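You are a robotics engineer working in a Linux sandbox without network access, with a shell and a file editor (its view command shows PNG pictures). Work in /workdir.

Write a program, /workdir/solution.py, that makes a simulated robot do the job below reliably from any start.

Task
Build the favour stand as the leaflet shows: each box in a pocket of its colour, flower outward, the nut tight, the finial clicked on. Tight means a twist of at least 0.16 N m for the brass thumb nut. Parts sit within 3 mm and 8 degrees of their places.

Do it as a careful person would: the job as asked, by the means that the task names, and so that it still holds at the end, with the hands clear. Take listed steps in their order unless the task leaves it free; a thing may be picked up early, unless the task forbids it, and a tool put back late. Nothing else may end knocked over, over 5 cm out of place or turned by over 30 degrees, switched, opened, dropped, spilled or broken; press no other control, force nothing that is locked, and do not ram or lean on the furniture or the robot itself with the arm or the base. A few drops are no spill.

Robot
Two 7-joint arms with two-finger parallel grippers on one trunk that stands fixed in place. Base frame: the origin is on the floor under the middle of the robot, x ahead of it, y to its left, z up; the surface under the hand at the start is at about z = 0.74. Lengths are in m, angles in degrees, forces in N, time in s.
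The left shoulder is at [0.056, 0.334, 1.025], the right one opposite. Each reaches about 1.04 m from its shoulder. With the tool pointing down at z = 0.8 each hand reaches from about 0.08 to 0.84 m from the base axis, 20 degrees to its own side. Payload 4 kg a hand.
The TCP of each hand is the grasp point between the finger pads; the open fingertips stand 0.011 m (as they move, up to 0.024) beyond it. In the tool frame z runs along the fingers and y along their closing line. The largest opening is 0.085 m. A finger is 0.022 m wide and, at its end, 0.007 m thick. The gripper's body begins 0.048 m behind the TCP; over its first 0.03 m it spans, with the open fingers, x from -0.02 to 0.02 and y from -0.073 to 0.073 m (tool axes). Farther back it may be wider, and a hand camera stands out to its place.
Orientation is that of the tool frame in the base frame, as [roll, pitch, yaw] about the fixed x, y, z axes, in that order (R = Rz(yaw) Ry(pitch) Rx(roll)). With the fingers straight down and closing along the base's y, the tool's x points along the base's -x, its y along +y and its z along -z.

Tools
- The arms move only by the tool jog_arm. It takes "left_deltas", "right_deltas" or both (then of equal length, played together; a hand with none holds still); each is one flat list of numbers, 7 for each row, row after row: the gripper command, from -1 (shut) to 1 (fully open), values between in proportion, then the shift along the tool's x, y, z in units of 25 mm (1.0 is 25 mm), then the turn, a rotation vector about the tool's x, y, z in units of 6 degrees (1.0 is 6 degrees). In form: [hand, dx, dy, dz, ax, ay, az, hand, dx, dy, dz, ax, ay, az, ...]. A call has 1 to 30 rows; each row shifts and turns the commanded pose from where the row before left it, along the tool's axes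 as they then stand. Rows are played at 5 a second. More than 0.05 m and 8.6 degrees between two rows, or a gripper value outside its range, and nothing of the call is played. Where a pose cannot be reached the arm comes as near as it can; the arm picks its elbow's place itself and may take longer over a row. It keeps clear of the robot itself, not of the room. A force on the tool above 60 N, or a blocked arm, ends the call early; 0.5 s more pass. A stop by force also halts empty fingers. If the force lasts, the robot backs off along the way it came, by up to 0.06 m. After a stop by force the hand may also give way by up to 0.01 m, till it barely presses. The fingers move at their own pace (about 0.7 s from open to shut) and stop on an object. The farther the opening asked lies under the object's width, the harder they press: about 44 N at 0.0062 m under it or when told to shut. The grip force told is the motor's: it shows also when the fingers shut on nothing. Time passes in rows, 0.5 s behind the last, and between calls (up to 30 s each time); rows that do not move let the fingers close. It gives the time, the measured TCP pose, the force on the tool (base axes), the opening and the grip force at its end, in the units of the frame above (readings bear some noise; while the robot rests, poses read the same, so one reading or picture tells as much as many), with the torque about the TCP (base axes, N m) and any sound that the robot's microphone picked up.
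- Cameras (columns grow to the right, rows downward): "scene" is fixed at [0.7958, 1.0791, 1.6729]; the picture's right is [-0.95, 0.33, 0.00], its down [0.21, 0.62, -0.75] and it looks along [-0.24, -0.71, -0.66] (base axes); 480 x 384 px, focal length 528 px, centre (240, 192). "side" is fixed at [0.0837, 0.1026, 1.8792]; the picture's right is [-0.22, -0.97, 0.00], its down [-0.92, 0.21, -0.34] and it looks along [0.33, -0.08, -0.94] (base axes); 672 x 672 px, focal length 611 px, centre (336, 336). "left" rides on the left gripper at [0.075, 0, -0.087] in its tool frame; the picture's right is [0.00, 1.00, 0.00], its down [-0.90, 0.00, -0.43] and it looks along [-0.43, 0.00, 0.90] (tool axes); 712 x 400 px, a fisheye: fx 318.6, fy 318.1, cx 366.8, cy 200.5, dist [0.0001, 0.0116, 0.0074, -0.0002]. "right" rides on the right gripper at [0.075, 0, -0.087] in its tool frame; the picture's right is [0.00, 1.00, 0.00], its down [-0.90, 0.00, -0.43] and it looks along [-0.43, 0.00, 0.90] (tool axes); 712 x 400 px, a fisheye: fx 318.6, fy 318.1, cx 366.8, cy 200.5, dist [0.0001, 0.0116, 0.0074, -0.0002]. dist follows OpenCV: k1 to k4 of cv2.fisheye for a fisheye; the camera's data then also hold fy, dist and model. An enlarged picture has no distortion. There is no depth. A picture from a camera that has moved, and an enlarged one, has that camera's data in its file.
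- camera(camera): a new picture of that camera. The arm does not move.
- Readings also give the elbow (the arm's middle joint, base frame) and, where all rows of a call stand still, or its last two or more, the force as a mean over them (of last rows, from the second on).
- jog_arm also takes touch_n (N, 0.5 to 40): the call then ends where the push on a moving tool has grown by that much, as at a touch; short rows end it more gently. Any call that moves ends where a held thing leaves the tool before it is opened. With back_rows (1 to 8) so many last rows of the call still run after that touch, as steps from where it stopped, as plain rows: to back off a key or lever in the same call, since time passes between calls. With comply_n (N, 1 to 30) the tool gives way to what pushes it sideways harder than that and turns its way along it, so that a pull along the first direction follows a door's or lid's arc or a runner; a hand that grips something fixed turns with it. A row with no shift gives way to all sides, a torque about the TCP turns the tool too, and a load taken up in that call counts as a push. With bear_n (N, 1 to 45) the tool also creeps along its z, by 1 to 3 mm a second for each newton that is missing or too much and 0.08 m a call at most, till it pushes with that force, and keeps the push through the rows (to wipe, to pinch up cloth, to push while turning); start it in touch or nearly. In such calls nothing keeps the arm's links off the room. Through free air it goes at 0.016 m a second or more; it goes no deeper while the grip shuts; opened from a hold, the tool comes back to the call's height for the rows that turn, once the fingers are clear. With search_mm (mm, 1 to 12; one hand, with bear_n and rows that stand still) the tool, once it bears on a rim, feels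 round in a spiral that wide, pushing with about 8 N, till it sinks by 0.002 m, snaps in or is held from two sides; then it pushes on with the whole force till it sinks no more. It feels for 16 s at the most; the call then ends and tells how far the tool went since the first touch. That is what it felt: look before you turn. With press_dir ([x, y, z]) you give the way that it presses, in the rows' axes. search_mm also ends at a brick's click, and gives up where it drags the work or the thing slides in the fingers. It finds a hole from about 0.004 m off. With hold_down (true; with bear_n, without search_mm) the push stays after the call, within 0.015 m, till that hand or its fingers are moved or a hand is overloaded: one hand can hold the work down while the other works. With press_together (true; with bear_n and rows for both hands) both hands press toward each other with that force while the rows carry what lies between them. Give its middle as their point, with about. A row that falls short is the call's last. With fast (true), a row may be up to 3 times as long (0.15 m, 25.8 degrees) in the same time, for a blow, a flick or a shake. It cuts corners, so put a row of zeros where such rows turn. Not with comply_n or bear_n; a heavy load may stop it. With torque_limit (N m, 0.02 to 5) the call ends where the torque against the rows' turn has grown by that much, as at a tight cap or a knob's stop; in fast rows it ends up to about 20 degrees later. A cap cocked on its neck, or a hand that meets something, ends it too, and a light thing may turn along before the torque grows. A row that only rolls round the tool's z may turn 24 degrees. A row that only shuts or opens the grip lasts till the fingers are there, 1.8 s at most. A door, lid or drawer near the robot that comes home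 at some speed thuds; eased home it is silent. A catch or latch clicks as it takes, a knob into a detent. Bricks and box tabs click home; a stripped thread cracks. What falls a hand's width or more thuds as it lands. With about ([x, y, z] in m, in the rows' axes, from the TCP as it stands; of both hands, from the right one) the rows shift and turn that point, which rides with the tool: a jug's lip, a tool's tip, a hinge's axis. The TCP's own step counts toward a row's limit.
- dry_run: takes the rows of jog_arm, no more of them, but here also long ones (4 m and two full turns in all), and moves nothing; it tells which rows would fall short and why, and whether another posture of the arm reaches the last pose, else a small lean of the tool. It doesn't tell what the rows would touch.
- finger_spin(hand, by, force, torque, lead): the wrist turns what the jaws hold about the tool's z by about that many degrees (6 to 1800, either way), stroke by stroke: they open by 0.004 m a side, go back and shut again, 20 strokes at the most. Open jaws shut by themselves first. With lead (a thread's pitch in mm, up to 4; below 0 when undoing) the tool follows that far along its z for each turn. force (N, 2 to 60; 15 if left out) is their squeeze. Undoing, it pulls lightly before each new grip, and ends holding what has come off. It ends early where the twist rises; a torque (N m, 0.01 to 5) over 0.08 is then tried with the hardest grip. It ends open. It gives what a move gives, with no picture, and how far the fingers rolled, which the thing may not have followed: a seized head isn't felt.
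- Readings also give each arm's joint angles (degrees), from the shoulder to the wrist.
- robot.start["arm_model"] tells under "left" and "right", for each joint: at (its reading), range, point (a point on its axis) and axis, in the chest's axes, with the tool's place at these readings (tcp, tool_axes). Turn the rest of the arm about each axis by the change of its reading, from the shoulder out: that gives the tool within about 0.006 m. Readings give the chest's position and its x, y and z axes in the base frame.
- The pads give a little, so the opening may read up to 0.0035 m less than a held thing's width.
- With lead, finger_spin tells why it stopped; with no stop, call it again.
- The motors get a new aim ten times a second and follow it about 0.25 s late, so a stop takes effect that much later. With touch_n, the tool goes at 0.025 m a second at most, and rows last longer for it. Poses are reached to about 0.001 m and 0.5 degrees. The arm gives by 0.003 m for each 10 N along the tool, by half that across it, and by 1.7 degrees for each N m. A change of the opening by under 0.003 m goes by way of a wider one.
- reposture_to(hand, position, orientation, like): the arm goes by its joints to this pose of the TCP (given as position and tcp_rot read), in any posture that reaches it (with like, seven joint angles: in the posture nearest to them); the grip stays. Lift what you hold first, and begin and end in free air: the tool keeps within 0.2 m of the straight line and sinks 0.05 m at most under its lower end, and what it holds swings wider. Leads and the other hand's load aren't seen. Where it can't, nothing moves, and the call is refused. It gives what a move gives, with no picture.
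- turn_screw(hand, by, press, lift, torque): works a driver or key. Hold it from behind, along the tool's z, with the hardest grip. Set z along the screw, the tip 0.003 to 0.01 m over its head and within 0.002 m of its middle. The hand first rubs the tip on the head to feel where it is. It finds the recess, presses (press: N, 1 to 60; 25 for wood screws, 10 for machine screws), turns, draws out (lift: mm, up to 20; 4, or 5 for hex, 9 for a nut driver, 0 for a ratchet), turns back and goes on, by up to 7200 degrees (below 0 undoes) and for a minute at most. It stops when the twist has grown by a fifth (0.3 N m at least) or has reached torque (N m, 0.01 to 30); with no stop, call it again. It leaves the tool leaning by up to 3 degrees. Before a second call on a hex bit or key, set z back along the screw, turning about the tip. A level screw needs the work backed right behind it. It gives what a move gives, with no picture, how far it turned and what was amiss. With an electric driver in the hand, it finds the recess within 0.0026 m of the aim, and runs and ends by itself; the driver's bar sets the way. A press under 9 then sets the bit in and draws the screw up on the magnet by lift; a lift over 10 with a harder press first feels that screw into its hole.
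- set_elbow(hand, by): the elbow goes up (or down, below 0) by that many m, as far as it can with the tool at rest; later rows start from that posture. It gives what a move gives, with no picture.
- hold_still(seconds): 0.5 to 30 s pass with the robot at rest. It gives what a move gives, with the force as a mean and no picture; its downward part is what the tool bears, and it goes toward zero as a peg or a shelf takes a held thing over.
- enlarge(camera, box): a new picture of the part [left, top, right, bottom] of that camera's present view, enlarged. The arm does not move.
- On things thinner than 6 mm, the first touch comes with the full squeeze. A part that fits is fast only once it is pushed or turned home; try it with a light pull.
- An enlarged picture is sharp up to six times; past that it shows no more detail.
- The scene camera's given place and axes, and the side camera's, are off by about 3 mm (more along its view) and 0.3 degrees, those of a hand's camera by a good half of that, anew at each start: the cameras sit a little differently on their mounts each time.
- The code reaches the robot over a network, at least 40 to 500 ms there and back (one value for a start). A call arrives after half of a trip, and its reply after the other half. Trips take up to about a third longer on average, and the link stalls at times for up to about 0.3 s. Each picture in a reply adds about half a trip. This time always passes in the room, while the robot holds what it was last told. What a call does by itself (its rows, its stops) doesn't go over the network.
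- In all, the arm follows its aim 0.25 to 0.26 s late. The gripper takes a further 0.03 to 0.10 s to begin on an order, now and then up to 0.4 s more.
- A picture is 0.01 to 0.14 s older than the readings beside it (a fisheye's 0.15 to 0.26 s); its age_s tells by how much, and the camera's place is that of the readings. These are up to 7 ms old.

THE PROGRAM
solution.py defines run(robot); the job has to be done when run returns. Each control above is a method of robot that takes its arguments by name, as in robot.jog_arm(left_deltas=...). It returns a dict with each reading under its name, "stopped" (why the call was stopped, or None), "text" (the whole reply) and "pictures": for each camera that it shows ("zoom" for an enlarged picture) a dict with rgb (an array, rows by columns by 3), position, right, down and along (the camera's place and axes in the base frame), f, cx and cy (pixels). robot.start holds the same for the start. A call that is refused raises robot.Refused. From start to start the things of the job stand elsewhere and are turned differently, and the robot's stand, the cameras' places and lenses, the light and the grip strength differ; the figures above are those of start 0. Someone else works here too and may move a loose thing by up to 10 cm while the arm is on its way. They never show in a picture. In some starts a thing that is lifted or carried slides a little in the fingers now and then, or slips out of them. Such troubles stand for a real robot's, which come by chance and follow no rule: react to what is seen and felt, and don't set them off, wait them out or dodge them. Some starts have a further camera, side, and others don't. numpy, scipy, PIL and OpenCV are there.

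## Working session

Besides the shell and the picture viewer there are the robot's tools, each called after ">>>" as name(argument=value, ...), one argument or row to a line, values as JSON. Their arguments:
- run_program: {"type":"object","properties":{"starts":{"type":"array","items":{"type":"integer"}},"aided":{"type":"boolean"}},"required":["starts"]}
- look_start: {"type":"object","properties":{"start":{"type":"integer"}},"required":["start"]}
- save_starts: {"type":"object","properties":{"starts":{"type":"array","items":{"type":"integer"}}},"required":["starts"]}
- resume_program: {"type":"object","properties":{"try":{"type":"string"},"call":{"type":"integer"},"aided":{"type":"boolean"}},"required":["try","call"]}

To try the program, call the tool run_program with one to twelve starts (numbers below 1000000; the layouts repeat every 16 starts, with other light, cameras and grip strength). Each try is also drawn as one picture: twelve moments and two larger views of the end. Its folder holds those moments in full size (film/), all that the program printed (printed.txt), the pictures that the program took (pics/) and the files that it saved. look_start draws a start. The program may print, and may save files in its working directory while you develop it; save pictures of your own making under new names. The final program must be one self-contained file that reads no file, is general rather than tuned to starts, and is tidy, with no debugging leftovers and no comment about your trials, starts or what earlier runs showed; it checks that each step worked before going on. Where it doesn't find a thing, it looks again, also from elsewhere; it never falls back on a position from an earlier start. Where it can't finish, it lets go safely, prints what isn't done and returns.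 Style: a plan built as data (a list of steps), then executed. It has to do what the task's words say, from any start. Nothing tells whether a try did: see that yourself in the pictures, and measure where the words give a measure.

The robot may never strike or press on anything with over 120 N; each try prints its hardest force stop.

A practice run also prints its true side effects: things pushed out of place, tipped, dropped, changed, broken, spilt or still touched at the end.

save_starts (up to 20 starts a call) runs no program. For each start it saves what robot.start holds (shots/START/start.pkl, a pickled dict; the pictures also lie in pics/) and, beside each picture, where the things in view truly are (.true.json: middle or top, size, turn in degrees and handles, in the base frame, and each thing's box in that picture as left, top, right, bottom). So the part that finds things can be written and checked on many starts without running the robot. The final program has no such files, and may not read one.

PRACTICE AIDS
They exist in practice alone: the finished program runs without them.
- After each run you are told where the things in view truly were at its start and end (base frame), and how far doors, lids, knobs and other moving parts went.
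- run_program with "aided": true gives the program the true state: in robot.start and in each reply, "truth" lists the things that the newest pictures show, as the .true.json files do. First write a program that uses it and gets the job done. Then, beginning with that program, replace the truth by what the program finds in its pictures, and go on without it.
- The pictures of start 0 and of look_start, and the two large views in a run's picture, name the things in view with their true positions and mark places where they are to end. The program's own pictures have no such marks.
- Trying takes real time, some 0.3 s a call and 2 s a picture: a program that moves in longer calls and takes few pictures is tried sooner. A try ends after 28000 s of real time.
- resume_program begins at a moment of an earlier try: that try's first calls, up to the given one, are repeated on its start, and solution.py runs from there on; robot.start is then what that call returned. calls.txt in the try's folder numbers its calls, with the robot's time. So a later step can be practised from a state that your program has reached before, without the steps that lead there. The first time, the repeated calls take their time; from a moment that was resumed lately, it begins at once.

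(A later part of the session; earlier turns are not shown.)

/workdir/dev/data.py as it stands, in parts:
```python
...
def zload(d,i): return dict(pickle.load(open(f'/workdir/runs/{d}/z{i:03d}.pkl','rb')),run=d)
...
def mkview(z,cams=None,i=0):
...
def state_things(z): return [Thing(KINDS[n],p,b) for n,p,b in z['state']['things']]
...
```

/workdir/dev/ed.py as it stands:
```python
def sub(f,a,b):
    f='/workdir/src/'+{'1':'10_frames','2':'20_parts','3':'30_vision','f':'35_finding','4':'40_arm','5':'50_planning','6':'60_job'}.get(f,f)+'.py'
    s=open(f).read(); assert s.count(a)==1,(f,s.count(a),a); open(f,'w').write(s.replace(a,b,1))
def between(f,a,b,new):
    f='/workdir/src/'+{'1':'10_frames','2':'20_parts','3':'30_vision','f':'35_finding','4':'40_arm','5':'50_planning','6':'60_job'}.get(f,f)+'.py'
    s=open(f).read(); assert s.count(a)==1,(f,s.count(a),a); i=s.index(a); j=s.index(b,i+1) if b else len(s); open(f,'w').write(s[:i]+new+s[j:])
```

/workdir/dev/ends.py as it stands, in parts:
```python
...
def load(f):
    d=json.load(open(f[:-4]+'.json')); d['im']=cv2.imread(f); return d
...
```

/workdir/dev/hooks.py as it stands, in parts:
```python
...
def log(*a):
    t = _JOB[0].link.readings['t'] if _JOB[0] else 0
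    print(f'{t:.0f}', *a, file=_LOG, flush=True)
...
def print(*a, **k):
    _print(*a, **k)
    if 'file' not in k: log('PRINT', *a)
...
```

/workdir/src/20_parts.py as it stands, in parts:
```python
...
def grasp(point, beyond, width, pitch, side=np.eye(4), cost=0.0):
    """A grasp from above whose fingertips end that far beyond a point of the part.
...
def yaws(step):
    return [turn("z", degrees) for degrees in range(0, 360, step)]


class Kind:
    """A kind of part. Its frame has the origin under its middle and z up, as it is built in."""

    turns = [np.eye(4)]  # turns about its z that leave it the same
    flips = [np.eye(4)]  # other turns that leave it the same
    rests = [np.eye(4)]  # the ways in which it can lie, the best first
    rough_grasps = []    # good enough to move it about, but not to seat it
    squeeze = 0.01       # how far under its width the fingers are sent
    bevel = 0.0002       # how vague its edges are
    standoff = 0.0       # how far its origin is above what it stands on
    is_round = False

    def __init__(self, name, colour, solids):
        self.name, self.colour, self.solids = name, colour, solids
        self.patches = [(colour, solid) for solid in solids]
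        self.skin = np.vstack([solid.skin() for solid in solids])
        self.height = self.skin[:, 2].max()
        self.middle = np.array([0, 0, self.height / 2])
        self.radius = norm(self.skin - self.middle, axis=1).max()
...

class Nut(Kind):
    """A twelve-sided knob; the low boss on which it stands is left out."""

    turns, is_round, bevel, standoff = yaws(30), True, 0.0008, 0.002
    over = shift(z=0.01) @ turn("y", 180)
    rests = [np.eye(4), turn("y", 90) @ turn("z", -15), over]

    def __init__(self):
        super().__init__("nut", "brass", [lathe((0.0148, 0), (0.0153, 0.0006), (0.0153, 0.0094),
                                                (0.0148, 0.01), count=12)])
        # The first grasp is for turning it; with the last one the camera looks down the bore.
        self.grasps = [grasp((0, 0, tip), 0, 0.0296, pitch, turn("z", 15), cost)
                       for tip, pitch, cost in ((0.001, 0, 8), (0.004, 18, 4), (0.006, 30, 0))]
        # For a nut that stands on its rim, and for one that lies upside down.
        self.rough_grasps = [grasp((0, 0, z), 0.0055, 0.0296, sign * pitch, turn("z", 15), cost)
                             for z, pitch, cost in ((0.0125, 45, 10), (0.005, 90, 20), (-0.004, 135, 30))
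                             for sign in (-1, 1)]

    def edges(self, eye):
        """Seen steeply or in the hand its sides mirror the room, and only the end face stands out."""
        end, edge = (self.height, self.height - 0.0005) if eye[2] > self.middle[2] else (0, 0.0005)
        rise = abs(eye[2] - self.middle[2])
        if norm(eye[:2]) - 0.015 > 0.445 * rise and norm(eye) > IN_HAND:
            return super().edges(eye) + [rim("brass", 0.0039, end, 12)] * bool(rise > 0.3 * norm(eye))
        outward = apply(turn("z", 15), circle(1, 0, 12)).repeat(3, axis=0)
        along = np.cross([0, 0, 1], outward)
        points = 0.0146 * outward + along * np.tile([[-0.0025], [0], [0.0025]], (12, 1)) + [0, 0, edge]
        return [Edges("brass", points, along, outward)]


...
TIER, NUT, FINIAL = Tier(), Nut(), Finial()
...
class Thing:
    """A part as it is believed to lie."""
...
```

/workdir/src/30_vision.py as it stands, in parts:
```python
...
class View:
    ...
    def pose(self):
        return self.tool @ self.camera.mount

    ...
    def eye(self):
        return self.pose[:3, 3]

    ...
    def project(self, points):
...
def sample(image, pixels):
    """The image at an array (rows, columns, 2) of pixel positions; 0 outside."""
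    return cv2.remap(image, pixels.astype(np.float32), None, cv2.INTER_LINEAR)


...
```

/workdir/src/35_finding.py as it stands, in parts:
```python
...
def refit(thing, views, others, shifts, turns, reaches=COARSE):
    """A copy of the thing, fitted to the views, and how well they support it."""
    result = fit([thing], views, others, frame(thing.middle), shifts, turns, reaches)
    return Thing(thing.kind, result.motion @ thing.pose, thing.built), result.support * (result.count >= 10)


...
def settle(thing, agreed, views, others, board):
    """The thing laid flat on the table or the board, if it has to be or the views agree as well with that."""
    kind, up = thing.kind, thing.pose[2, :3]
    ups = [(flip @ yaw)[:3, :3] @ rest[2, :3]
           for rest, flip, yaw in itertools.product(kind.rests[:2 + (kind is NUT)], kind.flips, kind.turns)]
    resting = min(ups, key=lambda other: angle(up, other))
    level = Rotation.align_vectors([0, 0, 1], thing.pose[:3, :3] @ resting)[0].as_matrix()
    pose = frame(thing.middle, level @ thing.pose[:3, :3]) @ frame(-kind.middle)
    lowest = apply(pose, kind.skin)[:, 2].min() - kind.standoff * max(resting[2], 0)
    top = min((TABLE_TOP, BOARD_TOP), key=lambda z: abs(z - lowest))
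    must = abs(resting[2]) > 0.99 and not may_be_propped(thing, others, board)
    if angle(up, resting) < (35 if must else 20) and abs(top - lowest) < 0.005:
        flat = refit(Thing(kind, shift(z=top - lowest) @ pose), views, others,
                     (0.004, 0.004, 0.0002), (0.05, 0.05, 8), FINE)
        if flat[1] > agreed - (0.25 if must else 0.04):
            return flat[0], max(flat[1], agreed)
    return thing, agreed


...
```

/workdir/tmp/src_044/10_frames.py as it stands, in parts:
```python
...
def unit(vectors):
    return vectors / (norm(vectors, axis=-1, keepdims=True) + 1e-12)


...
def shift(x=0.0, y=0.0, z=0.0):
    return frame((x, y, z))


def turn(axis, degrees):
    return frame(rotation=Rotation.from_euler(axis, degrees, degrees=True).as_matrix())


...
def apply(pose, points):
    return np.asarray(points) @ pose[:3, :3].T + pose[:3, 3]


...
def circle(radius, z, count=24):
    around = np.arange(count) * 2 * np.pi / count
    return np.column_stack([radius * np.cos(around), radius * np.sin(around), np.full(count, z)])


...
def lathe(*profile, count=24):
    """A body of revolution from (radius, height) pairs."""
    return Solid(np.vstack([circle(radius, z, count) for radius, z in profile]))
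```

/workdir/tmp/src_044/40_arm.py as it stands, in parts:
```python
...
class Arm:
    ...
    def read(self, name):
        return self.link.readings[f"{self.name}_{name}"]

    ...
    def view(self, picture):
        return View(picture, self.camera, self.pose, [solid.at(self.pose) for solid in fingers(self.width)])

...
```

>>> run_program(
  starts=[4002,4007,4001,4003],
)

```text
start 4002: the program ran to its end; ended at 144 s after 52 calls; force stops 0; side effects: none; picture: runs/046_start4002/film.png
truly, at the start (base frame, m): favour stand base middle [0.465, 0.04, 0.838], turned -90.0 degrees; upper tier middle [0.621, -0.242, 0.76], turned 158.0 degrees; long pillar middle [0.337, -0.329, 0.785], turned 166.0 degrees; short collar middle [0.434, -0.38, 0.768], turned -155.0 degrees; small blue favour box middle [0.426, 0.354, 0.771], turned 67.0 degrees; small mint favour box middle [0.41, 0.522, 0.763], turned 160.0 degrees; small blue favour box middle [0.596, 0.522, 0.763], turned 76.0 degrees; small mint favour box middle [0.321, 0.385, 0.771], turned -10.0 degrees; small blue favour box middle [0.563, 0.445, 0.771], turned 49.0 degrees; small mint favour box middle [0.335, 0.479, 0.771], turned -43.0 degrees; small blue favour box middle [0.529, 0.298, 0.771], turned 91.0 degrees; small mint favour box middle [0.264, 0.275, 0.768], turned 130.0 degrees; small pink favour box middle [0.275, -0.01, 0.769], turned 154.0 degrees; small pink favour box middle [0.647, -0.079, 0.763], turned -2.0 degrees; small pink favour box middle [0.497, -0.462, 0.763], turned 146.0 degrees; small pink favour box middle [0.351, -0.169, 0.771], turned -68.0 degrees
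truly, at the end (base frame, m): favour stand base middle [0.465, 0.04, 0.838], turned -90.0 degrees; upper tier middle [0.621, -0.242, 0.76], turned 158.0 degrees; long pillar middle [0.337, -0.329, 0.785], turned 166.0 degrees; short collar middle [0.434, -0.38, 0.768], turned -155.0 degrees; small blue favour box middle [0.426, 0.354, 0.771], turned 67.0 degrees; small mint favour box middle [0.41, 0.522, 0.763], turned 160.0 degrees; small blue favour box middle [0.596, 0.522, 0.763], turned 76.0 degrees; small mint favour box middle [0.321, 0.385, 0.771], turned -10.0 degrees; small blue favour box middle [0.563, 0.445, 0.771], turned 49.0 degrees; small mint favour box middle [0.335, 0.479, 0.771], turned -43.0 degrees; small blue favour box middle [0.529, 0.298, 0.771], turned 91.0 degrees; small mint favour box middle [0.264, 0.275, 0.768], turned 130.0 degrees; small pink favour box middle [0.275, -0.01, 0.769], turned 154.0 degrees; small pink favour box middle [0.647, -0.079, 0.763], turned -2.0 degrees; small pink favour box middle [0.497, -0.462, 0.763], turned 146.0 degrees; small pink favour box middle [0.351, -0.169, 0.771], turned -68.0 degrees
surprise the nut is not where it was
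CRASH ine 2179, in g
    t0 = _time.process_time(); r = f(self, *a, **k); log(name.upper(), f'cpu {_time.process_time() - t0:.1f}', show(self, a, r)); return r
                                   ~^^^^^^^^^^^^^^^
  File "solution.py", line 1841, in pick_up
    raise Surprise(f"the fingers did not close on the {kind.name} as expected")
<run_path>.Surprise: the fingers did not close on the nut as expected

start 4007: the program ran to its end; ended at 291 s after 122 calls; force stops 0; side effects: none; picture: runs/046_start4007/film.png
truly, at the start (base frame, m): favour stand base middle [0.465, -0.06, 0.838], turned -90.0 degrees; upper tier middle [0.51, -0.33, 0.761], turned -90.0 degrees; long pillar middle [0.382, -0.258, 0.785], turned 123.0 degrees; short collar middle [0.634, -0.512, 0.755], turned -120.0 degrees; small blue favour box middle [0.486, 0.429, 0.763], turned 100.0 degrees; small mint favour box middle [0.683, -0.117, 0.763], turned -171.0 degrees; small blue favour box middle [0.456, 0.326, 0.771], turned 86.0 degrees; small mint favour box middle [0.346, 0.428, 0.763], turned 143.0 degrees; small blue favour box middle [0.621, 0.135, 0.768], turned -31.0 degrees; small mint favour box middle [0.546, 0.353, 0.771], turned 55.0 degrees; small blue favour box middle [0.292, -0.089, 0.771], turned 122.0 degrees; small mint favour box middle [0.363, 0.158, 0.771], turned -42.0 degrees; small pink favour box middle [0.557, 0.235, 0.771], turned -44.0 degrees; small pink favour box middle [0.382, -0.583, 0.763], turned 110.0 degrees; small pink favour box middle [0.267, -0.202, 0.768], turned 54.0 degrees; small pink favour box middle [0.394, -0.41, 0.771], turned 94.0 degrees
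truly, at the end (base frame, m): favour stand base middle [0.465, -0.06, 0.838], turned -90.0 degrees; upper tier middle [0.51, -0.33, 0.761], turned -90.0 degrees; long pillar middle [0.382, -0.258, 0.785], turned 123.0 degrees; short collar middle [0.634, -0.512, 0.755], turned -120.0 degrees; small blue favour box middle [0.486, 0.429, 0.763], turned 100.0 degrees; small mint favour box middle [0.683, -0.117, 0.763], turned -171.0 degrees; small blue favour box middle [0.456, 0.326, 0.771], turned 86.0 degrees; small mint favour box middle [0.346, 0.428, 0.763], turned 143.0 degrees; small blue favour box middle [0.621, 0.135, 0.768], turned -31.0 degrees; small mint favour box middle [0.546, 0.353, 0.771], turned 55.0 degrees; small blue favour box middle [0.292, -0.089, 0.771], turned 122.0 degrees; small mint favour box middle [0.363, 0.158, 0.771], turned -42.0 degrees; small pink favour box middle [0.557, 0.235, 0.771], turned -44.0 degrees; small pink favour box middle [0.382, -0.583, 0.763], turned 110.0 degrees; small pink favour box middle [0.267, -0.202, 0.768], turned 54.0 degrees; small pink favour box middle [0.394, -0.41, 0.771], turned 94.0 degrees

start 4001: the program ran to its end; ended at 256 s after 121 calls; force stops 0; side effects: none; picture: runs/046_start4001/film.png
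truly, at the start (base frame, m): favour stand base middle [0.415, -0.06, 0.838], turned -90.0 degrees; upper tier middle [0.56, -0.313, 0.761], turned -91.0 degrees; long pillar middle [0.495, -0.587, 0.777], turned 124.0 degrees; short collar middle [0.217, -0.457, 0.764], turned 98.0 degrees; small blue favour box middle [0.628, 0.208, 0.763], turned -88.0 degrees; small mint favour box middle [0.414, 0.192, 0.771], turned -26.0 degrees; small blue favour box middle [0.224, 0.345, 0.769], turned 32.0 degrees; small mint favour box middle [0.412, 0.251, 0.771], turned 10.0 degrees; small blue favour box middle [0.561, 0.284, 0.77], turned 138.0 degrees; small mint favour box middle [0.272, 0.204, 0.771], turned -44.0 degrees; small blue favour box middle [0.359, 0.319, 0.771], turned -159.0 degrees; small mint favour box middle [0.218, 0.087, 0.767], turned 87.0 degrees; small pink favour box middle [0.395, 0.419, 0.763], turned 49.0 degrees; small pink favour box middle [0.224, -0.358, 0.769], turned -7.0 degrees; small pink favour box middle [0.219, -0.122, 0.768], turned 121.0 degrees; small pink favour box middle [0.324, -0.282, 0.771], turned 30.0 degrees
truly, at the end (base frame, m): favour stand base middle [0.415, -0.06, 0.838], turned -90.0 degrees; upper tier middle [0.56, -0.313, 0.761], turned -91.0 degrees; long pillar middle [0.495, -0.587, 0.777], turned 124.0 degrees; short collar middle [0.217, -0.457, 0.764], turned 98.0 degrees; small blue favour box middle [0.628, 0.208, 0.763], turned -88.0 degrees; small mint favour box middle [0.414, 0.192, 0.771], turned -26.0 degrees; small blue favour box middle [0.224, 0.345, 0.769], turned 32.0 degrees; small mint favour box middle [0.412, 0.251, 0.771], turned 10.0 degrees; small blue favour box middle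 [0.562, 0.284, 0.77], turned 138.0 degrees; small mint favour box middle [0.272, 0.204, 0.771], turned -44.0 degrees; small blue favour box middle [0.359, 0.319, 0.771], turned -159.0 degrees; small mint favour box middle [0.218, 0.087, 0.767], turned 87.0 degrees; small pink favour box middle [0.395, 0.419, 0.763], turned 49.0 degrees; small pink favour box middle [0.224, -0.358, 0.769], turned -7.0 degrees; small pink favour box middle [0.219, -0.122, 0.768], turned 121.0 degrees; small pink favour box middle [0.324, -0.282, 0.771], turned 30.0 degrees

start 4003: the program ran to its end; ended at 274 s after 112 calls; force stops 0; side effects: none; picture: runs/046_start4003/film.png
truly, at the start (base frame, m): favour stand base middle [0.515, -0.06, 0.838], turned -90.0 degrees; upper tier middle [0.56, -0.33, 0.761], turned -90.0 degrees; long pillar middle [0.46, -0.491, 0.785], turned 75.0 degrees; short collar middle [0.728, -0.221, 0.76], turned 37.0 degrees; small blue favour box middle [0.654, 0.283, 0.771], turned 110.0 degrees; small mint favour box middle [0.362, 0.162, 0.771], turned 163.0 degrees; small blue favour box middle [0.515, 0.269, 0.771], turned -154.0 degrees; small mint favour box middle [0.408, 0.24, 0.771], turned -172.0 degrees; small blue favour box middle [0.307, 0.069, 0.763], turned 89.0 degrees; small mint favour box middle [0.638, 0.217, 0.771], turned -20.0 degrees; small blue favour box middle [0.583, 0.288, 0.771], turned 159.0 degrees; small mint favour box middle [0.35, 0.312, 0.771], turned -32.0 degrees; small pink favour box middle [0.347, 0.397, 0.767], turned 180.0 degrees; small pink favour box middle [0.342, -0.18, 0.771], turned -154.0 degrees; small pink favour box middle [0.51, -0.58, 0.763], turned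 133.0 degrees; small pink favour box middle [0.438, -0.398, 0.771], turned -97.0 degrees
truly, at the end (base frame, m): favour stand base middle [0.515, -0.06, 0.838], turned -90.0 degrees; upper tier middle [0.56, -0.33, 0.761], turned -90.0 degrees; long pillar middle [0.46, -0.491, 0.785], turned 75.0 degrees; short collar middle [0.728, -0.221, 0.76], turned 37.0 degrees; small blue favour box middle [0.654, 0.283, 0.771], turned 110.0 degrees; small mint favour box middle [0.362, 0.162, 0.771], turned 163.0 degrees; small blue favour box middle [0.515, 0.269, 0.771], turned -154.0 degrees; small mint favour box middle [0.408, 0.24, 0.771], turned -172.0 degrees; small blue favour box middle [0.307, 0.069, 0.763], turned 89.0 degrees; small mint favour box middle [0.638, 0.217, 0.771], turned -20.0 degrees; small blue favour box middle [0.583, 0.288, 0.771], turned 159.0 degrees; small mint favour box middle [0.35, 0.312, 0.771], turned -32.0 degrees; small pink favour box middle [0.347, 0.397, 0.767], turned 180.0 degrees; small pink favour box middle [0.342, -0.18, 0.771], turned -154.0 degrees; small pink favour box middle [0.51, -0.58, 0.763], turned 133.0 degrees; small pink favour box middle [0.438, -0.398, 0.771], turned -97.0 degrees
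```

```bash
cd /workdir; for n in 4002 4007 4001 4003; do echo == $n; grep -E "CHOOSE|EXAMINE|fit nut|hand nut|PRINT|SET_ASIDE" runs/046_start$n/log.txt | cut -c1-150 | head -34; done; cat dev/rs.py | head -40; cat > tmp/a1.py <<'E'
import pickle,glob,cv2,numpy as np
tiles=[]
for n in (4002,4007,4001,4003):
    row=[]
    for f in sorted(glob.glob(f'/workdir/runs/046_start{n}/z*.pkl')):
        z=pickle.load(open(f,'rb'))
        if z['f']>600 and 'circle' not in z['tag']:
            im=z['rgb'][...,::-1][:,156:556]; im=cv2.resize(im,(200,200),interpolation=cv2.INTER_AREA); cv2.putText(im,f[-7:-4]+z['tag'][-7:],(3,12),0,0.4,(255,0,0),1); row.append(im)
    row=row[:14]; row+= [0*row[0]]*(-len(row)%7); tiles+=row
cv2.imwrite('/workdir/tmp/m.png',np.vstack([np.hstack(tiles[i:i+7]) for i in range(0,len(tiles),7)]))
E
dev/py tmp/a1.py
```

```text
== 4002
107 CHOOSE cpu 1.0 right nut[0.2554, -0.3295, 0.7452]t180.0y94 grasp 8 cost 53.8 open 0.038 -> [0.451, -0.162, 0.763] False
135    fit nut 1 [23] d [3.29, -1.59, 0.22] [0.5, 1.9, 5.5] sup 0.49 40
135    fit nut 1 [23] d [1.33, -0.8, 0.72] [1.3, -0.2, 1.2] sup 0.42 40
135 PRINT surprise the nut is not where it was
== 4007
111 CHOOSE cpu 0.8 right nut[0.5074, -0.463, 0.7534]t180.0y104 grasp 8 cost 38.3 open 0.046 -> [0.485, 0.133, 0.763] False
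139    fit nut 1 [23] d [-3.02, -3.95, -1.2] [-0.2, 1.0, 5.5] sup 0.63 40
139    fit nut 1 [23] d [0.94, 0.91, -0.01] [0.0, -0.0, 1.6] sup 0.35 40
139 EXAMINE cpu 0.2 True nut[0.5044, -0.4669, 0.7522]t179.0y-11
158    hand nut 24 [-7.0, 1.3, 3.0] [-3.2, -0.4, 2.8] sup 0.18
166 SET_ASIDE cpu 2.0 
166 CHOOSE cpu 0.7 left nut[0.4825, 0.1367, 0.7602]t89.8y30 grasp 3 cost 25.2 open 0.046 -> [0.482, 0.138, 0.748] False
184    fit nut 1 [26] d [4.07, -2.85, -0.01] [5.7, 5.6, 0.1] sup 0.72 40
184    fit nut 1 [26] d [-0.03, 0.13, -0.01] [0.0, 0.0, 0.3] sup 0.62 40
184 EXAMINE cpu 0.4 True nut[0.4866, 0.1338, 0.7602]t82.1y-152
206    hand nut 27 [-5.9, -0.0, 2.6] [-0.2, -1.1, 0.2] sup 0.82
214 SET_ASIDE cpu 0.7 
214 CHOOSE cpu 0.7 left nut[0.4816, 0.1367, 0.7561]t0.5y-30 grasp 2 cost 6.6 open 0.046 -> [0.465, -0.06, 0.912] True
223    fit nut 1 [29] d [1.89, 8.32, 0.04] [0.3, 0.6, -0.5] sup 1.0 36
223    fit nut 1 [29] d [0.15, 0.13, -0.0] [0.0, -0.0, -0.1] sup 1.0 36
223 EXAMINE cpu 0.2 True nut[0.4837, 0.1451, 0.755]t0.0y-61
229    fit nut 1 [31] d [-0.14, 1.6, -0.08] [-10.5, -3.4, 0.3] sup 0.83 36
229    fit nut 1 [31] d [0.15, -0.68, -0.0] [-0.0, -0.0, -0.3] sup 0.98 36
229 EXAMINE cpu 0.2 True nut[0.4837, 0.146, 0.755]t0.0y-1
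234    fit nut 1 [33] d [0.24, -0.65, -0.03] [-0.4, -0.6, 0.0] sup 1.0 36
234    fit nut 1 [33] d [-0.04, 0.0, -0.0] [-0.0, -0.0, -0.0] sup 1.0 36
234 EXAMINE cpu 0.1 True nut[0.4839, 0.1454, 0.755]t0.0y-1
239    fit nut 1 [35] d [-0.39, -0.16, -0.03] [-0.2, 0.9, 0.0] sup 1.0 36
239    fit nut 1 [35] d [0.06, -0.02, -0.0] [-0.0, 0.0, 0.0] sup 1.0 36
239 EXAMINE cpu 0.1 True nut[0.4836, 0.1452, 0.755]t0.0y-1
248    fit nut 1 [37] d [-0.53, -1.91, -1.85] [-5.7, 2.4, -4.3] sup 0.72 40
248    fit nut 1 [37] d [1.56, 4.28, -0.0] [-0.0, -0.0, 1.0] sup 0.61 40
248 EXAMINE cpu 0.3 False nut[0.4846, 0.1476, 0.755]t0.0y26
258    fit nut 1 [39] d [-1.25, -2.75, -0.1] [0.6, -0.7, 3.4] sup 1.0 36
258    fit nut 1 [39] d [-0.05, -0.07, -0.0] [0.0, -0.0, 0.0] sup 1.0 36
258 EXAMINE cpu 0.3 False nut[0.4833, 0.1448, 0.755]t0.0y29
258 CHOOSE cpu 0.8 left nut[0.4833, 0.1448, 0.755]t0.0y29 grasp 2 cost 6.7 open 0.046 -> [0.465, -0.06, 0.912] True
264    fit nut 1 [41] d [0.14, 0.37, -0.03] [-0.2, 0.9, -0.1] sup 1.0 36
264    fit nut 1 [41] d [0.06, -0.02, -0.0] [-0.0, 0.0, -0.0] sup 1.0 36
== 4001
94 CHOOSE cpu 0.8 right nut[0.5168, -0.4765, 0.7551]t180.0y-79 grasp 8 cost 34.9 open 0.046 -> [0.514, 0.133, 0.763] False
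126    fit nut 1 [23] d [-3.06, -3.45, -0.99] [-3.3, 2.2, 4.8] sup 0.9 40
126    fit nut 1 [23] d [-2.03, -2.46, 0.04] [-0.0, 0.0, -1.9] sup 0.91 40
126 EXAMINE cpu 0.2 True nut[0.5117, -0.4824, 0.753]t180.0y-16
139    hand nut 24 [0.9, 0.3, -6.3] [0.4, -0.0, -0.4] sup 0.58
146 SET_ASIDE cpu 0.7 
146 CHOOSE cpu 0.6 left nut[0.5116, 0.1371, 0.7651]t90.0y30 grasp 3 cost 16.3 open 0.046 -> [0.511, 0.138, 0.748] False
160    fit nut 1 [26] d [-0.35, 1.72, -0.39] [6.9, 5.6, -0.7] sup 0.75 40
160    fit nut 1 [26] d [-0.27, -1.4, 0.0] [0.0, 0.0, -2.9] sup 0.51 40
160 EXAMINE cpu 0.2 True nut[0.5113, 0.1388, 0.7647]t81.2y-153
183    hand nut 27 [-1.1, -0.1, -1.1] [0.0, 1.4, 0.0] sup 0.89
190 SET_ASIDE cpu 0.5 
190 CHOOSE cpu 0.7 left nut[0.5111, 0.1378, 0.7577]t0.3y0 grasp 2 cost 4.8 open 0.046 -> [0.415, -0.06, 0.912] True
200    fit nut 1 [29] d [0.88, -1.46, -0.04] [-0.4, -0.3, -1.2] sup 1.0 36
200    fit nut 1 [29] d [0.07, -0.28, -0.0] [-0.0, -0.0, -0.0] sup 1.0 36
200 EXAMINE cpu 0.1 True nut[0.5121, 0.136, 0.755]t0.0y179
205    fit nut 1 [31] d [-1.39, -1.05, -0.07] [1.5, -10.4, -0.1] sup 0.81 36
205    fit nut 1 [31] d [0.75, 0.19, -0.0] [0.0, -0.0, 0.1] sup 0.98 36
205 EXAMINE cpu 0.2 True nut[0.5114, 0.1352, 0.755]t0.0y89
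208    fit nut 1 [33] d [0.59, 0.56, -0.03] [-0.2, 0.7, 0.1] sup 1.0 36
208    fit nut 1 [33] d [0.04, -0.0, -0.0] [-0.0, 0.0, -0.0] sup 1.0 36
208 EXAMINE cpu 0.1 True nut[0.512, 0.1357, 0.755]t0.0y59
211    fit nut 1 [35] d [-0.02, 0.37, -0.03] [-0.3, -0.2, -0.0] sup 1.0 36
211    fit nut 1 [35] d [-0.02, 0.02, -0.0] [-0.0, -0.0, -0.0] sup 1.0 36
211 EXAMINE cpu 0.1 True nut[0.512, 0.1361, 0.755]t0.0y59
221    fit nut 1 [37] d [-1.54, 1.87, -0.86] [-2.7, -1.0, -1.0] sup 0.65 40
221    fit nut 1 [37] d [-0.15, 1.75, -0.01] [-0.0, -0.0, -4.1] sup 0.56 40
221 EXAMINE cpu 0.1 False nut[0.5103, 0.1397, 0.755]t0.0y-126
231    fit nut 1 [39] d [1.93, -3.53, 0.02] [-1.4, 0.2, 5.0] sup 1.0 36
231    fit nut 1 [39] d [0.0, 0.08, -0.0] [-0.0, 0.0, 0.1] sup 1.0 36
231 EXAMINE cpu 0.2 False nut[0.5123, 0.1363, 0.755]t0.0y-151
231 CHOOSE cpu 0.8 left nut[0.5123, 0.1363, 0.755]t0.0y-151 grasp 2 cost 5.8 open 0.046 -> [0.415, -0.06, 0.912] True
234    fit nut 1 [41] d [-0.18, -0.2, -0.03] [-0.1, -0.3, 0.0] sup 1.0 36
234    fit nut 1 [41] d [-0.02, 0.01, -0.0] [-0.0, -0.0, -0.0] sup 1.0 36
== 4003
100 CHOOSE cpu 1.1 right nut[0.41, -0.2438, 0.7551]t180.0y84 grasp 8 cost 35.2 open 0.046 -> [0.455, 0.129, 0.763] False
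134    fit nut 1 [23] d [-4.81, -1.68, -0.2] [0.4, 1.9, 2.7] sup 0.86 40
134    fit nut 1 [23] d [-4.37, -0.16, 0.06] [-0.0, 0.0, -4.3] sup 0.93 40
134 EXAMINE cpu 0.2 True nut[0.4009, -0.2456, 0.7531]t180.0y-68
152    hand nut 24 [1.5, -0.4, -6.5] [-0.3, -2.4, 0.3] sup 0.57
160 SET_ASIDE cpu 2.0 
160 CHOOSE cpu 0.7 left nut[0.4564, 0.133, 0.7652]t90.2y-30 grasp 3 cost 15.0 open 0.046 -> [0.458, 0.134, 0.748] False
177    fit nut 1 [26] d [-1.65, 2.14, -0.28] [7.9, -3.5, -1.3] sup 0.7 40
177    fit nut 1 [26] d [-0.03, -1.26, -0.0] [0.0, -0.0, 1.8] sup 0.46 40
177 EXAMINE cpu 0.4 True nut[0.4547, 0.1351, 0.765]t81.6y146
194    hand nut 27 [-0.7, 0.1, -0.7] [-0.4, 0.1, 0.1] sup 0.87
201 SET_ASIDE cpu 0.4 
201 CHOOSE cpu 0.8 left nut[0.457, 0.1332, 0.7569]t0.3y-60 grasp 2 cost 6.1 open 0.046 -> [0.515, -0.06, 0.911] True
212    fit nut 1 [29] d [-1.59, -0.85, -0.04] [-0.0, -0.2, -1.6] sup 1.0 36
212    fit nut 1 [29] d [-0.08, -0.18, -0.0] [-0.0, -0.0, -0.0] sup 1.0 36
212 EXAMINE cpu 0.2 True nut[0.4553, 0.1322, 0.755]t0.0y148
217    fit nut 1 [31] d [-1.7, -0.01, -0.09] [1.5, -11.2, 0.4] sup 0.83 36
217    fit nut 1 [31] d [0.72, 0.17, -0.0] [0.0, -0.0, -0.4] sup 0.96 36
217 EXAMINE cpu 0.2 True nut[0.4543, 0.1324, 0.755]t0.0y88
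221    fit nut 1 [33] d [0.62, -0.35, -0.04] [0.2, 0.5, -0.0] sup 1.0 36
221    fit nut 1 [33] d [0.03, -0.03, -0.0] [-0.0, 0.0, -0.0] sup 1.0 36
221 EXAMINE cpu 0.1 True nut[0.455, 0.132, 0.755]t0.0y88
224    fit nut 1 [35] d [0.11, 0.56, -0.04] [-0.0, -0.2, -0.0] sup 1.0 36
224    fit nut 1 [35] d [-0.01, 0.01, -0.0] [0.0, -0.0, 0.0] sup 1.0 36
224 EXAMINE cpu 0.1 True nut[0.4551, 0.1326, 0.755]t0.0y88
235    fit nut 1 [37] d [3.06, 2.44, -0.52] [-1.3, 3.2, 25.8] sup 0.64 40
235    fit nut 1 [37] d [1.09, 0.2, -0.01] [-0.0, 0.0, -0.1] sup 0.5 40
235 EXAMINE cpu 0.2 True nut[0.4592, 0.1352, 0.755]t0.0y-96
247    fit nut 1 [39] d [-3.62, -2.0, 0.02] [-1.4, 0.1, 4.3] sup 1.0 36
247    fit nut 1 [39] d [-0.0, 0.07, -0.0] [-0.0, 0.0, 0.0] sup 1.0 36
247 EXAMINE cpu 0.2 True nut[0.4556, 0.1333, 0.755]t0.0y-92
247 CHOOSE cpu 0.8 left nut[0.4556, 0.1333, 0.755]t0.0y-92 grasp 2 cost 5.8 open 0.046 -> [0.515, -0.06, 0.911] True
250    fit nut 1 [41] d [-0.21, -1.05, -0.03] [0.0, -0.2, -0.0] sup 1.0 36
250    fit nut 1 [41] d [-0.02, 0.0, -0.0] [-0.0, -0.0, 0.0] sup 1.0 36
"""re-run a survey offline: rs.py RUN first last [colour]"""
from data import *
import data
def survey_views(run,a,b):
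    zs=[zload(run,i) for i in range(a,b+1)]
    try: st=zload(run,b+1)
    except Exception: st=zs[-1]
    cams={}
    for h in ('left','right'):
        cams[h]=mkview(dict(next(z for z in zs if z['hand']==h),state=st['state'])).camera
    V=[mkview(z,cams,a+i) for i,z in enumerate(zs) if 'circle' not in z['tag']]
    things=state_things(st); stand=[t for t in things if t.built]; board=st['state']['board']
    area=board
    return V,stand,area,things,board
def desc(t): return f'{t.kind.name}{t.middle.round(4)}t{angle(t.pose[:3,2],[0,0,1]):.0f}'
if __name__=='__main__':
    V,stand,area,things,board=survey_views(sys.argv[1],int(sys.argv[2]),int(sys.argv[3]))
    colour=sys.argv[4]
    _r=data.refit
    def refit2(t,views,*a):
        r=_r(t,views,*a); print('  ',desc(t),'->',desc(r[0]),round(r[1],2)); return r
    data.refit=refit2
    known=stand+[t for t in things if not t.built and t.kind.colour!=colour]
    print([desc(t) for t in find_loose({k:c for k,c in KIT.items() if k.colour==colour and not any(t.kind is k for t in known if c==1)},V,known,area)])
```

View /workdir/tmp/m.png

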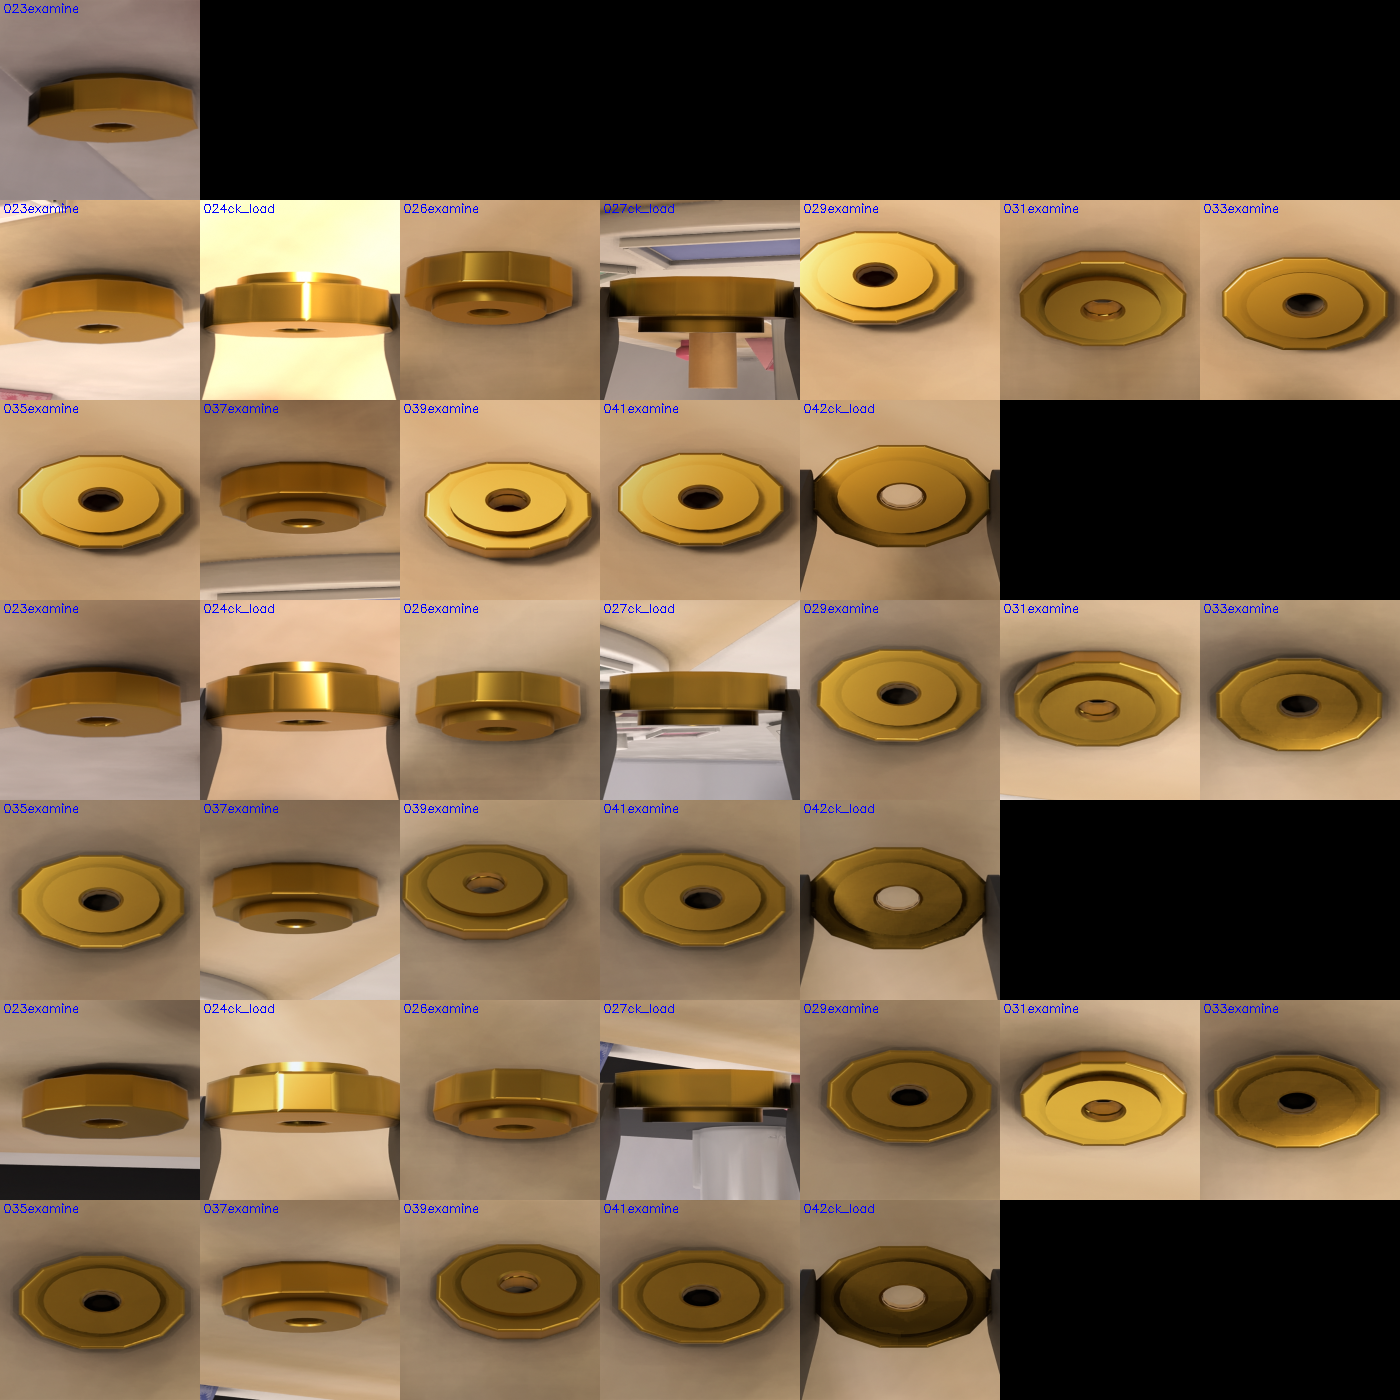

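```bash
cd /workdir; cat > tmp/e1.py <<'E'
from ed import *
between('2','class Nut(Kind):','        # The first grasp is for turning it','''class Nut(Kind):
    """A twelve-sided knob; the low boss on which it stands lies under its origin."""

    turns, is_round, bevel = yaws(30), True, 0.0008
    rests = [np.eye(4), turn("y", 90) @ turn("z", -15)]
    over = shift(z=0.01) @ turn("y", 180)  # turns it over, and leaves the knob where it is

    def __init__(self):
        knob = lathe((0.0148, 0), (0.0153, 0.0006), (0.0153, 0.0094), (0.0148, 0.01), count=12)
        super().__init__("nut", "brass", [lathe((0.011, -0.002), (0.011, 0)), knob])
''')
sub('2','''        # For a nut that stands on its rim, and for one that lies upside down.
        self.rough_grasps = [grasp((0, 0, z), 0.0055, 0.0296, sign * pitch, turn("z", 15), cost)
                             for z, pitch, cost in ((0.0125, 45, 10), (0.005, 90, 20), (-0.004, 135, 30))
                             for sign in (-1, 1)]
''','''        # For a nut that stands on its rim or lies upside down; with the first sign the camera is on top.
        self.rough_grasps = [grasp((0, 0, z), 0.0055, 0.0296, sign * pitch, turn("z", 15), cost + 6 * sign)
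                             for z, pitch, cost in ((0.0125, 45, 16), (0.005, 90, 32), (-0.004, 135, 48))
                             for sign in (-1, 1)]
''')
sub('2','''    standoff = 0.0       # how far its origin is above what it stands on
''','')
sub('f','''    ups = [(flip @ yaw)[:3, :3] @ rest[2, :3]
           for rest, flip, yaw in itertools.product(kind.rests[:2 + (kind is NUT)], kind.flips, kind.turns)]''','''    rests = kind.rests[:2] + [Nut.over] * (kind is NUT)
    ups = [(flip @ yaw)[:3, :3] @ rest[2, :3] for rest, flip, yaw in itertools.product(rests, kind.flips, kind.turns)]''')
sub('f',''' - kind.standoff * max(resting[2], 0)''','')
E
PYTHONPATH=dev dev/py tmp/e1.py; sed -n '/^class Nut/,/^class Finial/p' src/20_parts.py; grep -n standoff src/*; cat dev/data.py | head -50; cat dev/ed.py
```

```text
class Nut(Kind):
    """A twelve-sided knob; the low boss on which it stands lies under its origin."""

    turns, is_round, bevel = yaws(30), True, 0.0008
    rests = [np.eye(4), turn("y", 90) @ turn("z", -15)]
    over = shift(z=0.01) @ turn("y", 180)  # turns it over, and leaves the knob where it is

    def __init__(self):
        knob = lathe((0.0148, 0), (0.0153, 0.0006), (0.0153, 0.0094), (0.0148, 0.01), count=12)
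        super().__init__("nut", "brass", [lathe((0.011, -0.002), (0.011, 0)), knob])
        # The first grasp is for turning it; with the last one the camera looks down the bore.
        self.grasps = [grasp((0, 0, tip), 0, 0.0296, pitch, turn("z", 15), cost)
                       for tip, pitch, cost in ((0.001, 0, 8), (0.004, 18, 4), (0.006, 30, 0))]
        # For a nut that stands on its rim or lies upside down; with the first sign the camera is on top.
        self.rough_grasps = [grasp((0, 0, z), 0.0055, 0.0296, sign * pitch, turn("z", 15), cost + 6 * sign)
                             for z, pitch, cost in ((0.0125, 45, 16), (0.005, 90, 32), (-0.004, 135, 48))
                             for sign in (-1, 1)]

    def edges(self, eye):
        """Seen steeply or in the hand its sides mirror the room, and only the end face stands out."""
        end, edge = (self.height, self.height - 0.0005) if eye[2] > self.middle[2] else (0, 0.0005)
        rise = abs(eye[2] - self.middle[2])
        if norm(eye[:2]) - 0.015 > 0.445 * rise and norm(eye) > IN_HAND:
            return super().edges(eye) + [rim("brass", 0.0039, end, 12)] * bool(rise > 0.3 * norm(eye))
        outward = apply(turn("z", 15), circle(1, 0, 12)).repeat(3, axis=0)
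        along = np.cross([0, 0, 1], outward)
        points = 0.0146 * outward + along * np.tile([[-0.0025], [0], [0.0025]], (12, 1)) + [0, 0, edge]
        return [Edges("brass", points, along, outward)]


class Finial(Kind):
import sys,pickle,glob,time,json; sys.path.insert(0,'/workdir/dev')
from vz import *
for f in sorted(glob.glob('/workdir/src/[1-6]*.py')): exec(compile(open(f).read(),f,'exec'))
KINDS={k.name:k for k in KIT}
import os
def zload(d,i): return dict(pickle.load(open(f'/workdir/runs/{d}/z{i:03d}.pkl','rb')),run=d)
def newcam(mount,white): c=Camera.__new__(Camera); c.mount=mount; c.white=white; c.dazzled=False; return c
def recal(run):
    """new-style cameras and base for an old run"""
    f=f'/workdir/tmp/cal/{run}.pkl'
    if not os.path.exists(f):
        Z=[zload(run,i) for i in range(23) if os.path.exists(f'/workdir/runs/{run}/z{i:03d}.pkl')]
        cams={z['hand']:Camera(z,z['tcp']) for z in Z[:2]}
        V=[mkview(z,cams) for z in Z[2:] if 'sweep' in z['tag'] or 'circle' in z['tag'] or 'survey' in z['tag']]
        wide=[v for v in V if 'circle' not in v.tag]
        for h in cams: balance_white([v for v in wide if v.hand==h])
        base=find_plate(BASE,wide,[],[BOARD_TOP]); base.pose[2,3]=BOARD_TOP; calibrate(base,V)
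        pickle.dump(({h:(c.mount,c.white) for h,c in cams.items()},base.pose),open(f,'wb'))
    cams,base=pickle.load(open(f,'rb')); return {h:newcam(*c) for h,c in cams.items()},base
def mkview(z,cams=None,i=0):
    h=z['hand']
    if cams is None:
        a=z['state']['arms'][h]
        if norm(a['mount'][:3,3])>0.05: c=newcam(a['mount'],a['white'])
        elif os.path.exists(f"/workdir/runs/{z['run']}/z000.pkl"): c=recal(z['run'])[0][h]
        else: c=newcam(Camera(z,z['tcp']).mount@a['mount'],a['white'])
    else: c=cams[h]
    if z.get('run','').endswith('start43') and h=='right': c.dazzled=True
    if z.get('state') and 'dazzled' in z['state']['arms'][h]: c.dazzled=z['state']['arms'][h]['dazzled']
    v=View(z,c,z['tcp'],[s.at(z['tcp']) for s in fingers(z['width'])]); v.tag=z['tag']; v.hand=h; v.id=i; return v
def state_things(z): return [Thing(KINDS[n],p,b) for n,p,b in z['state']['things']]
def load(d,cams=None,ids=None):
    cams=cams or {'left':Camera(),'right':Camera()}; V=[]; T={}
    for f in sorted(glob.glob(f'/workdir/runs/{d}/z*.pkl')):
        i=int(f[-7:-4])
        if ids is not None and i not in ids: continue
        z=pickle.load(open(f,'rb'))
        V.append(mkview(z,cams,i))
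        for t in z.get('truth') or []: T[(t['name'],tuple(np.round(t['centre'],2)))]=t
    return V,list(T.values()),cams
def truth(layout):
    T={}
    for f in glob.glob(f'/workdir/shots/{layout}/pics/*.true.json')+glob.glob(f'/workdir/shots/{layout+16}/pics/*.true.json'):
        j=json.load(open(f))
        for t in (j if isinstance(j,list) else j['things']):
            if not any(o['name']==t['name'] and norm(np.subtract(o['centre'],t['centre']))<0.01 for o in T.values()): T[len(T)]=t
    return list(T.values())
def survey_dir(n): return sorted(glob.glob(f'/workdir/runs/01[234]_start{n}'))[-1].split('/')[-1]
def prepared(n):
    """views of the first sweep, calibrated, with base and board"""
def sub(f,a,b):
    f='/workdir/src/'+{'1':'10_frames','2':'20_parts','3':'30_vision','f':'35_finding','4':'40_arm','5':'50_planning','6':'60_job'}.get(f,f)+'.py'
    s=open(f).read(); assert s.count(a)==1,(f,s.count(a),a); open(f,'w').write(s.replace(a,b,1))
def between(f,a,b,new):
    f='/workdir/src/'+{'1':'10_frames','2':'20_parts','3':'30_vision','f':'35_finding','4':'40_arm','5':'50_planning','6':'60_job'}.get(f,f)+'.py'
    s=open(f).read(); assert s.count(a)==1,(f,s.count(a),a); i=s.index(a); j=s.index(b,i+1) if b else len(s); open(f,'w').write(s[:i]+new+s[j:])
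```

```bash
cd /workdir; cat > tmp/a4.py <<'E'
from data import *
import re
def ring(nut,view):
    z=0.011 if apply(inv(nut.pose),view.eye)[2]>0.005 else -0.001
    rings=np.array([circle(r,z,24) for r in np.arange(0.008,0.0131,0.0005)])
    light=sample(view.tone[...,1].copy(),view.project(apply(nut.pose,rings)))
    return np.median(abs(light-np.linspace(light[0],light[-1],len(light))).max(0))
rows=[];tiles=[]
for d in sorted(glob.glob('/workdir/runs/0[2-4]*_start*')):
    if not os.path.exists(d+'/log.txt'): continue
    run=d.split('/')[-1]; L=open(d+'/log.txt').read()
    for i in sorted({int(m) for m in re.findall(r'fit nut 1 \[(\d+)\]',L)}):
        try: z=zload(run,i)
        except Exception: continue
        if not z['tag'].endswith('examine'): continue
        try: v=mkview(z,i=i); T=state_things(z)
        except Exception as e: continue
        nut=next((t for t in T if t.kind is NUT),None)
        if nut is None: continue
        others=[t for t in T if t is not nut]
        r=[refit(Thing(NUT,nut.pose@o),[v],others,(0.004,0.004,0.001),(3,3,8)) for o in (np.eye(4),NUT.over)]
        e=unit(apply(inv(nut.pose),v.eye)-NUT.middle)[2]
        pos=run.startswith('046') and i>=26
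        rows.append((pos,round(ring(r[0][0],v),3),round(ring(r[1][0],v),3),round(r[0][1],2),round(r[1][1],2),round(e,2),round(nut.pose[2,2],2),run,i))
rows=[tuple(float(x) if isinstance(x,(np.floating)) else x for x in r) for r in rows]
neg=sorted(r for r in rows if not r[0]); pos=sorted(r for r in rows if r[0])
print(len(neg),np.percentile([r[1] for r in neg],[50,80,90]))
for r in neg[-12:]: print(*[round(x,3) if isinstance(x,float) else x for x in r])
print()
for r in pos+[r for r in neg if r[7].startswith('046')]: print(*[round(x,3) if isinstance(x,float) else x for x in r])
E
PYTHONPATH=dev dev/py tmp/a4.py
```

```text
Traceback (most recent call last):
  File "/workdir/tmp/a4.py", line 1, in <module>
    from data import *
  File "/workdir/dev/data.py", line 2, in <module>
    from vz import *
  File "/workdir/dev/vz.py", line 1, in <module>
    import pickle,numpy as np,cv2
ModuleNotFoundError: No module named 'cv2'
```

```bash
cd /workdir; cat dev/py; sed -i "1i import sys; sys.path.insert(0,'/workdir/dev')" tmp/a4.py; dev/py tmp/a4.py
```

```text
#!/bin/bash
PYTHONPATH=$PYTHONPATH:/workdir/dev exec python "$@"
57 [0.015 0.02  0.026]
False 0.02 0.02 1.0 1.0 1.0 1.0 042_start2010 82
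False 0.021 0.021 1.0 1.0 0.99 1.0 035_start2011 69
False 0.022 0.022 1.0 1.0 0.99 1.0 030_start1034 95
False 0.025 0.017 0.92 0.93 -0.39 -1.0 046_start4003 23
False 0.025 0.025 1.0 1.0 -0.99 -1.0 034_start2003 99
False 0.026 0.026 1.0 1.0 0.99 0.95 027_start56 82
False 0.026 0.026 1.0 1.0 1.0 0.88 026_start46 111
False 0.04 0.04 1.0 1.0 1.0 0.95 027_start50 82
False 0.084 0.022 0.59 0.2 -0.4 -1.0 046_start4001 23
False 0.094 0.086 0.67 0.52 -0.39 -1.0 046_start4002 23
False 0.129 0.108 0.69 0.54 -0.4 -1.0 046_start4007 23
False 0.166 0.166 1.0 1.0 1.0 0.99 026_start49 104

True 0.028 0.354 0.43 0.75 0.39 0.0 046_start4007 26
True 0.071 0.071 1.0 1.0 0.99 1.0 046_start4007 29
True 0.081 0.081 1.0 1.0 0.99 1.0 046_start4007 35
True 0.086 0.086 1.0 1.0 0.99 1.0 046_start4007 41
True 0.128 0.128 1.0 1.0 0.94 1.0 046_start4007 39
True 0.153 0.153 1.0 1.0 1.0 1.0 046_start4001 33
True 0.159 0.159 1.0 1.0 0.99 1.0 046_start4001 29
True 0.182 0.462 0.65 0.64 0.39 1.0 046_start4001 37
True 0.213 0.213 1.0 1.0 0.99 1.0 046_start4003 33
True 0.219 0.219 1.0 1.0 1.0 1.0 046_start4007 33
True 0.223 0.223 1.0 1.0 0.99 1.0 046_start4001 35
True 0.225 0.356 0.56 0.63 0.38 1.0 046_start4003 37
True 0.248 0.371 0.67 0.66 0.39 1.0 046_start4007 37
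True 0.291 0.375 0.69 0.73 0.38 -0.0 046_start4001 26
True 0.293 0.355 0.74 0.74 0.38 -0.0 046_start4003 26
True 0.3 0.3 1.0 1.0 0.99 1.0 046_start4001 41
True 0.35 0.35 0.81 0.81 0.91 1.0 046_start4001 31
True 0.35 0.35 1.0 1.0 0.95 1.0 046_start4001 39
True 0.36 0.36 0.83 0.83 0.91 1.0 046_start4007 31
True 0.361 0.361 0.83 0.83 0.91 1.0 046_start4003 31
True 0.447 0.447 1.0 1.0 0.95 1.0 046_start4003 39
True 0.455 0.455 1.0 1.0 1.0 1.0 046_start4003 29
True 0.49 0.49 1.0 1.0 1.0 1.0 046_start4003 35
True 0.504 0.504 1.0 1.0 1.0 1.0 046_start4003 41
False 0.025 0.017 0.92 0.93 -0.39 -1.0 046_start4003 23
False 0.084 0.022 0.59 0.2 -0.4 -1.0 046_start4001 23
False 0.094 0.086 0.67 0.52 -0.39 -1.0 046_start4002 23
False 0.129 0.108 0.69 0.54 -0.4 -1.0 046_start4007 23
```

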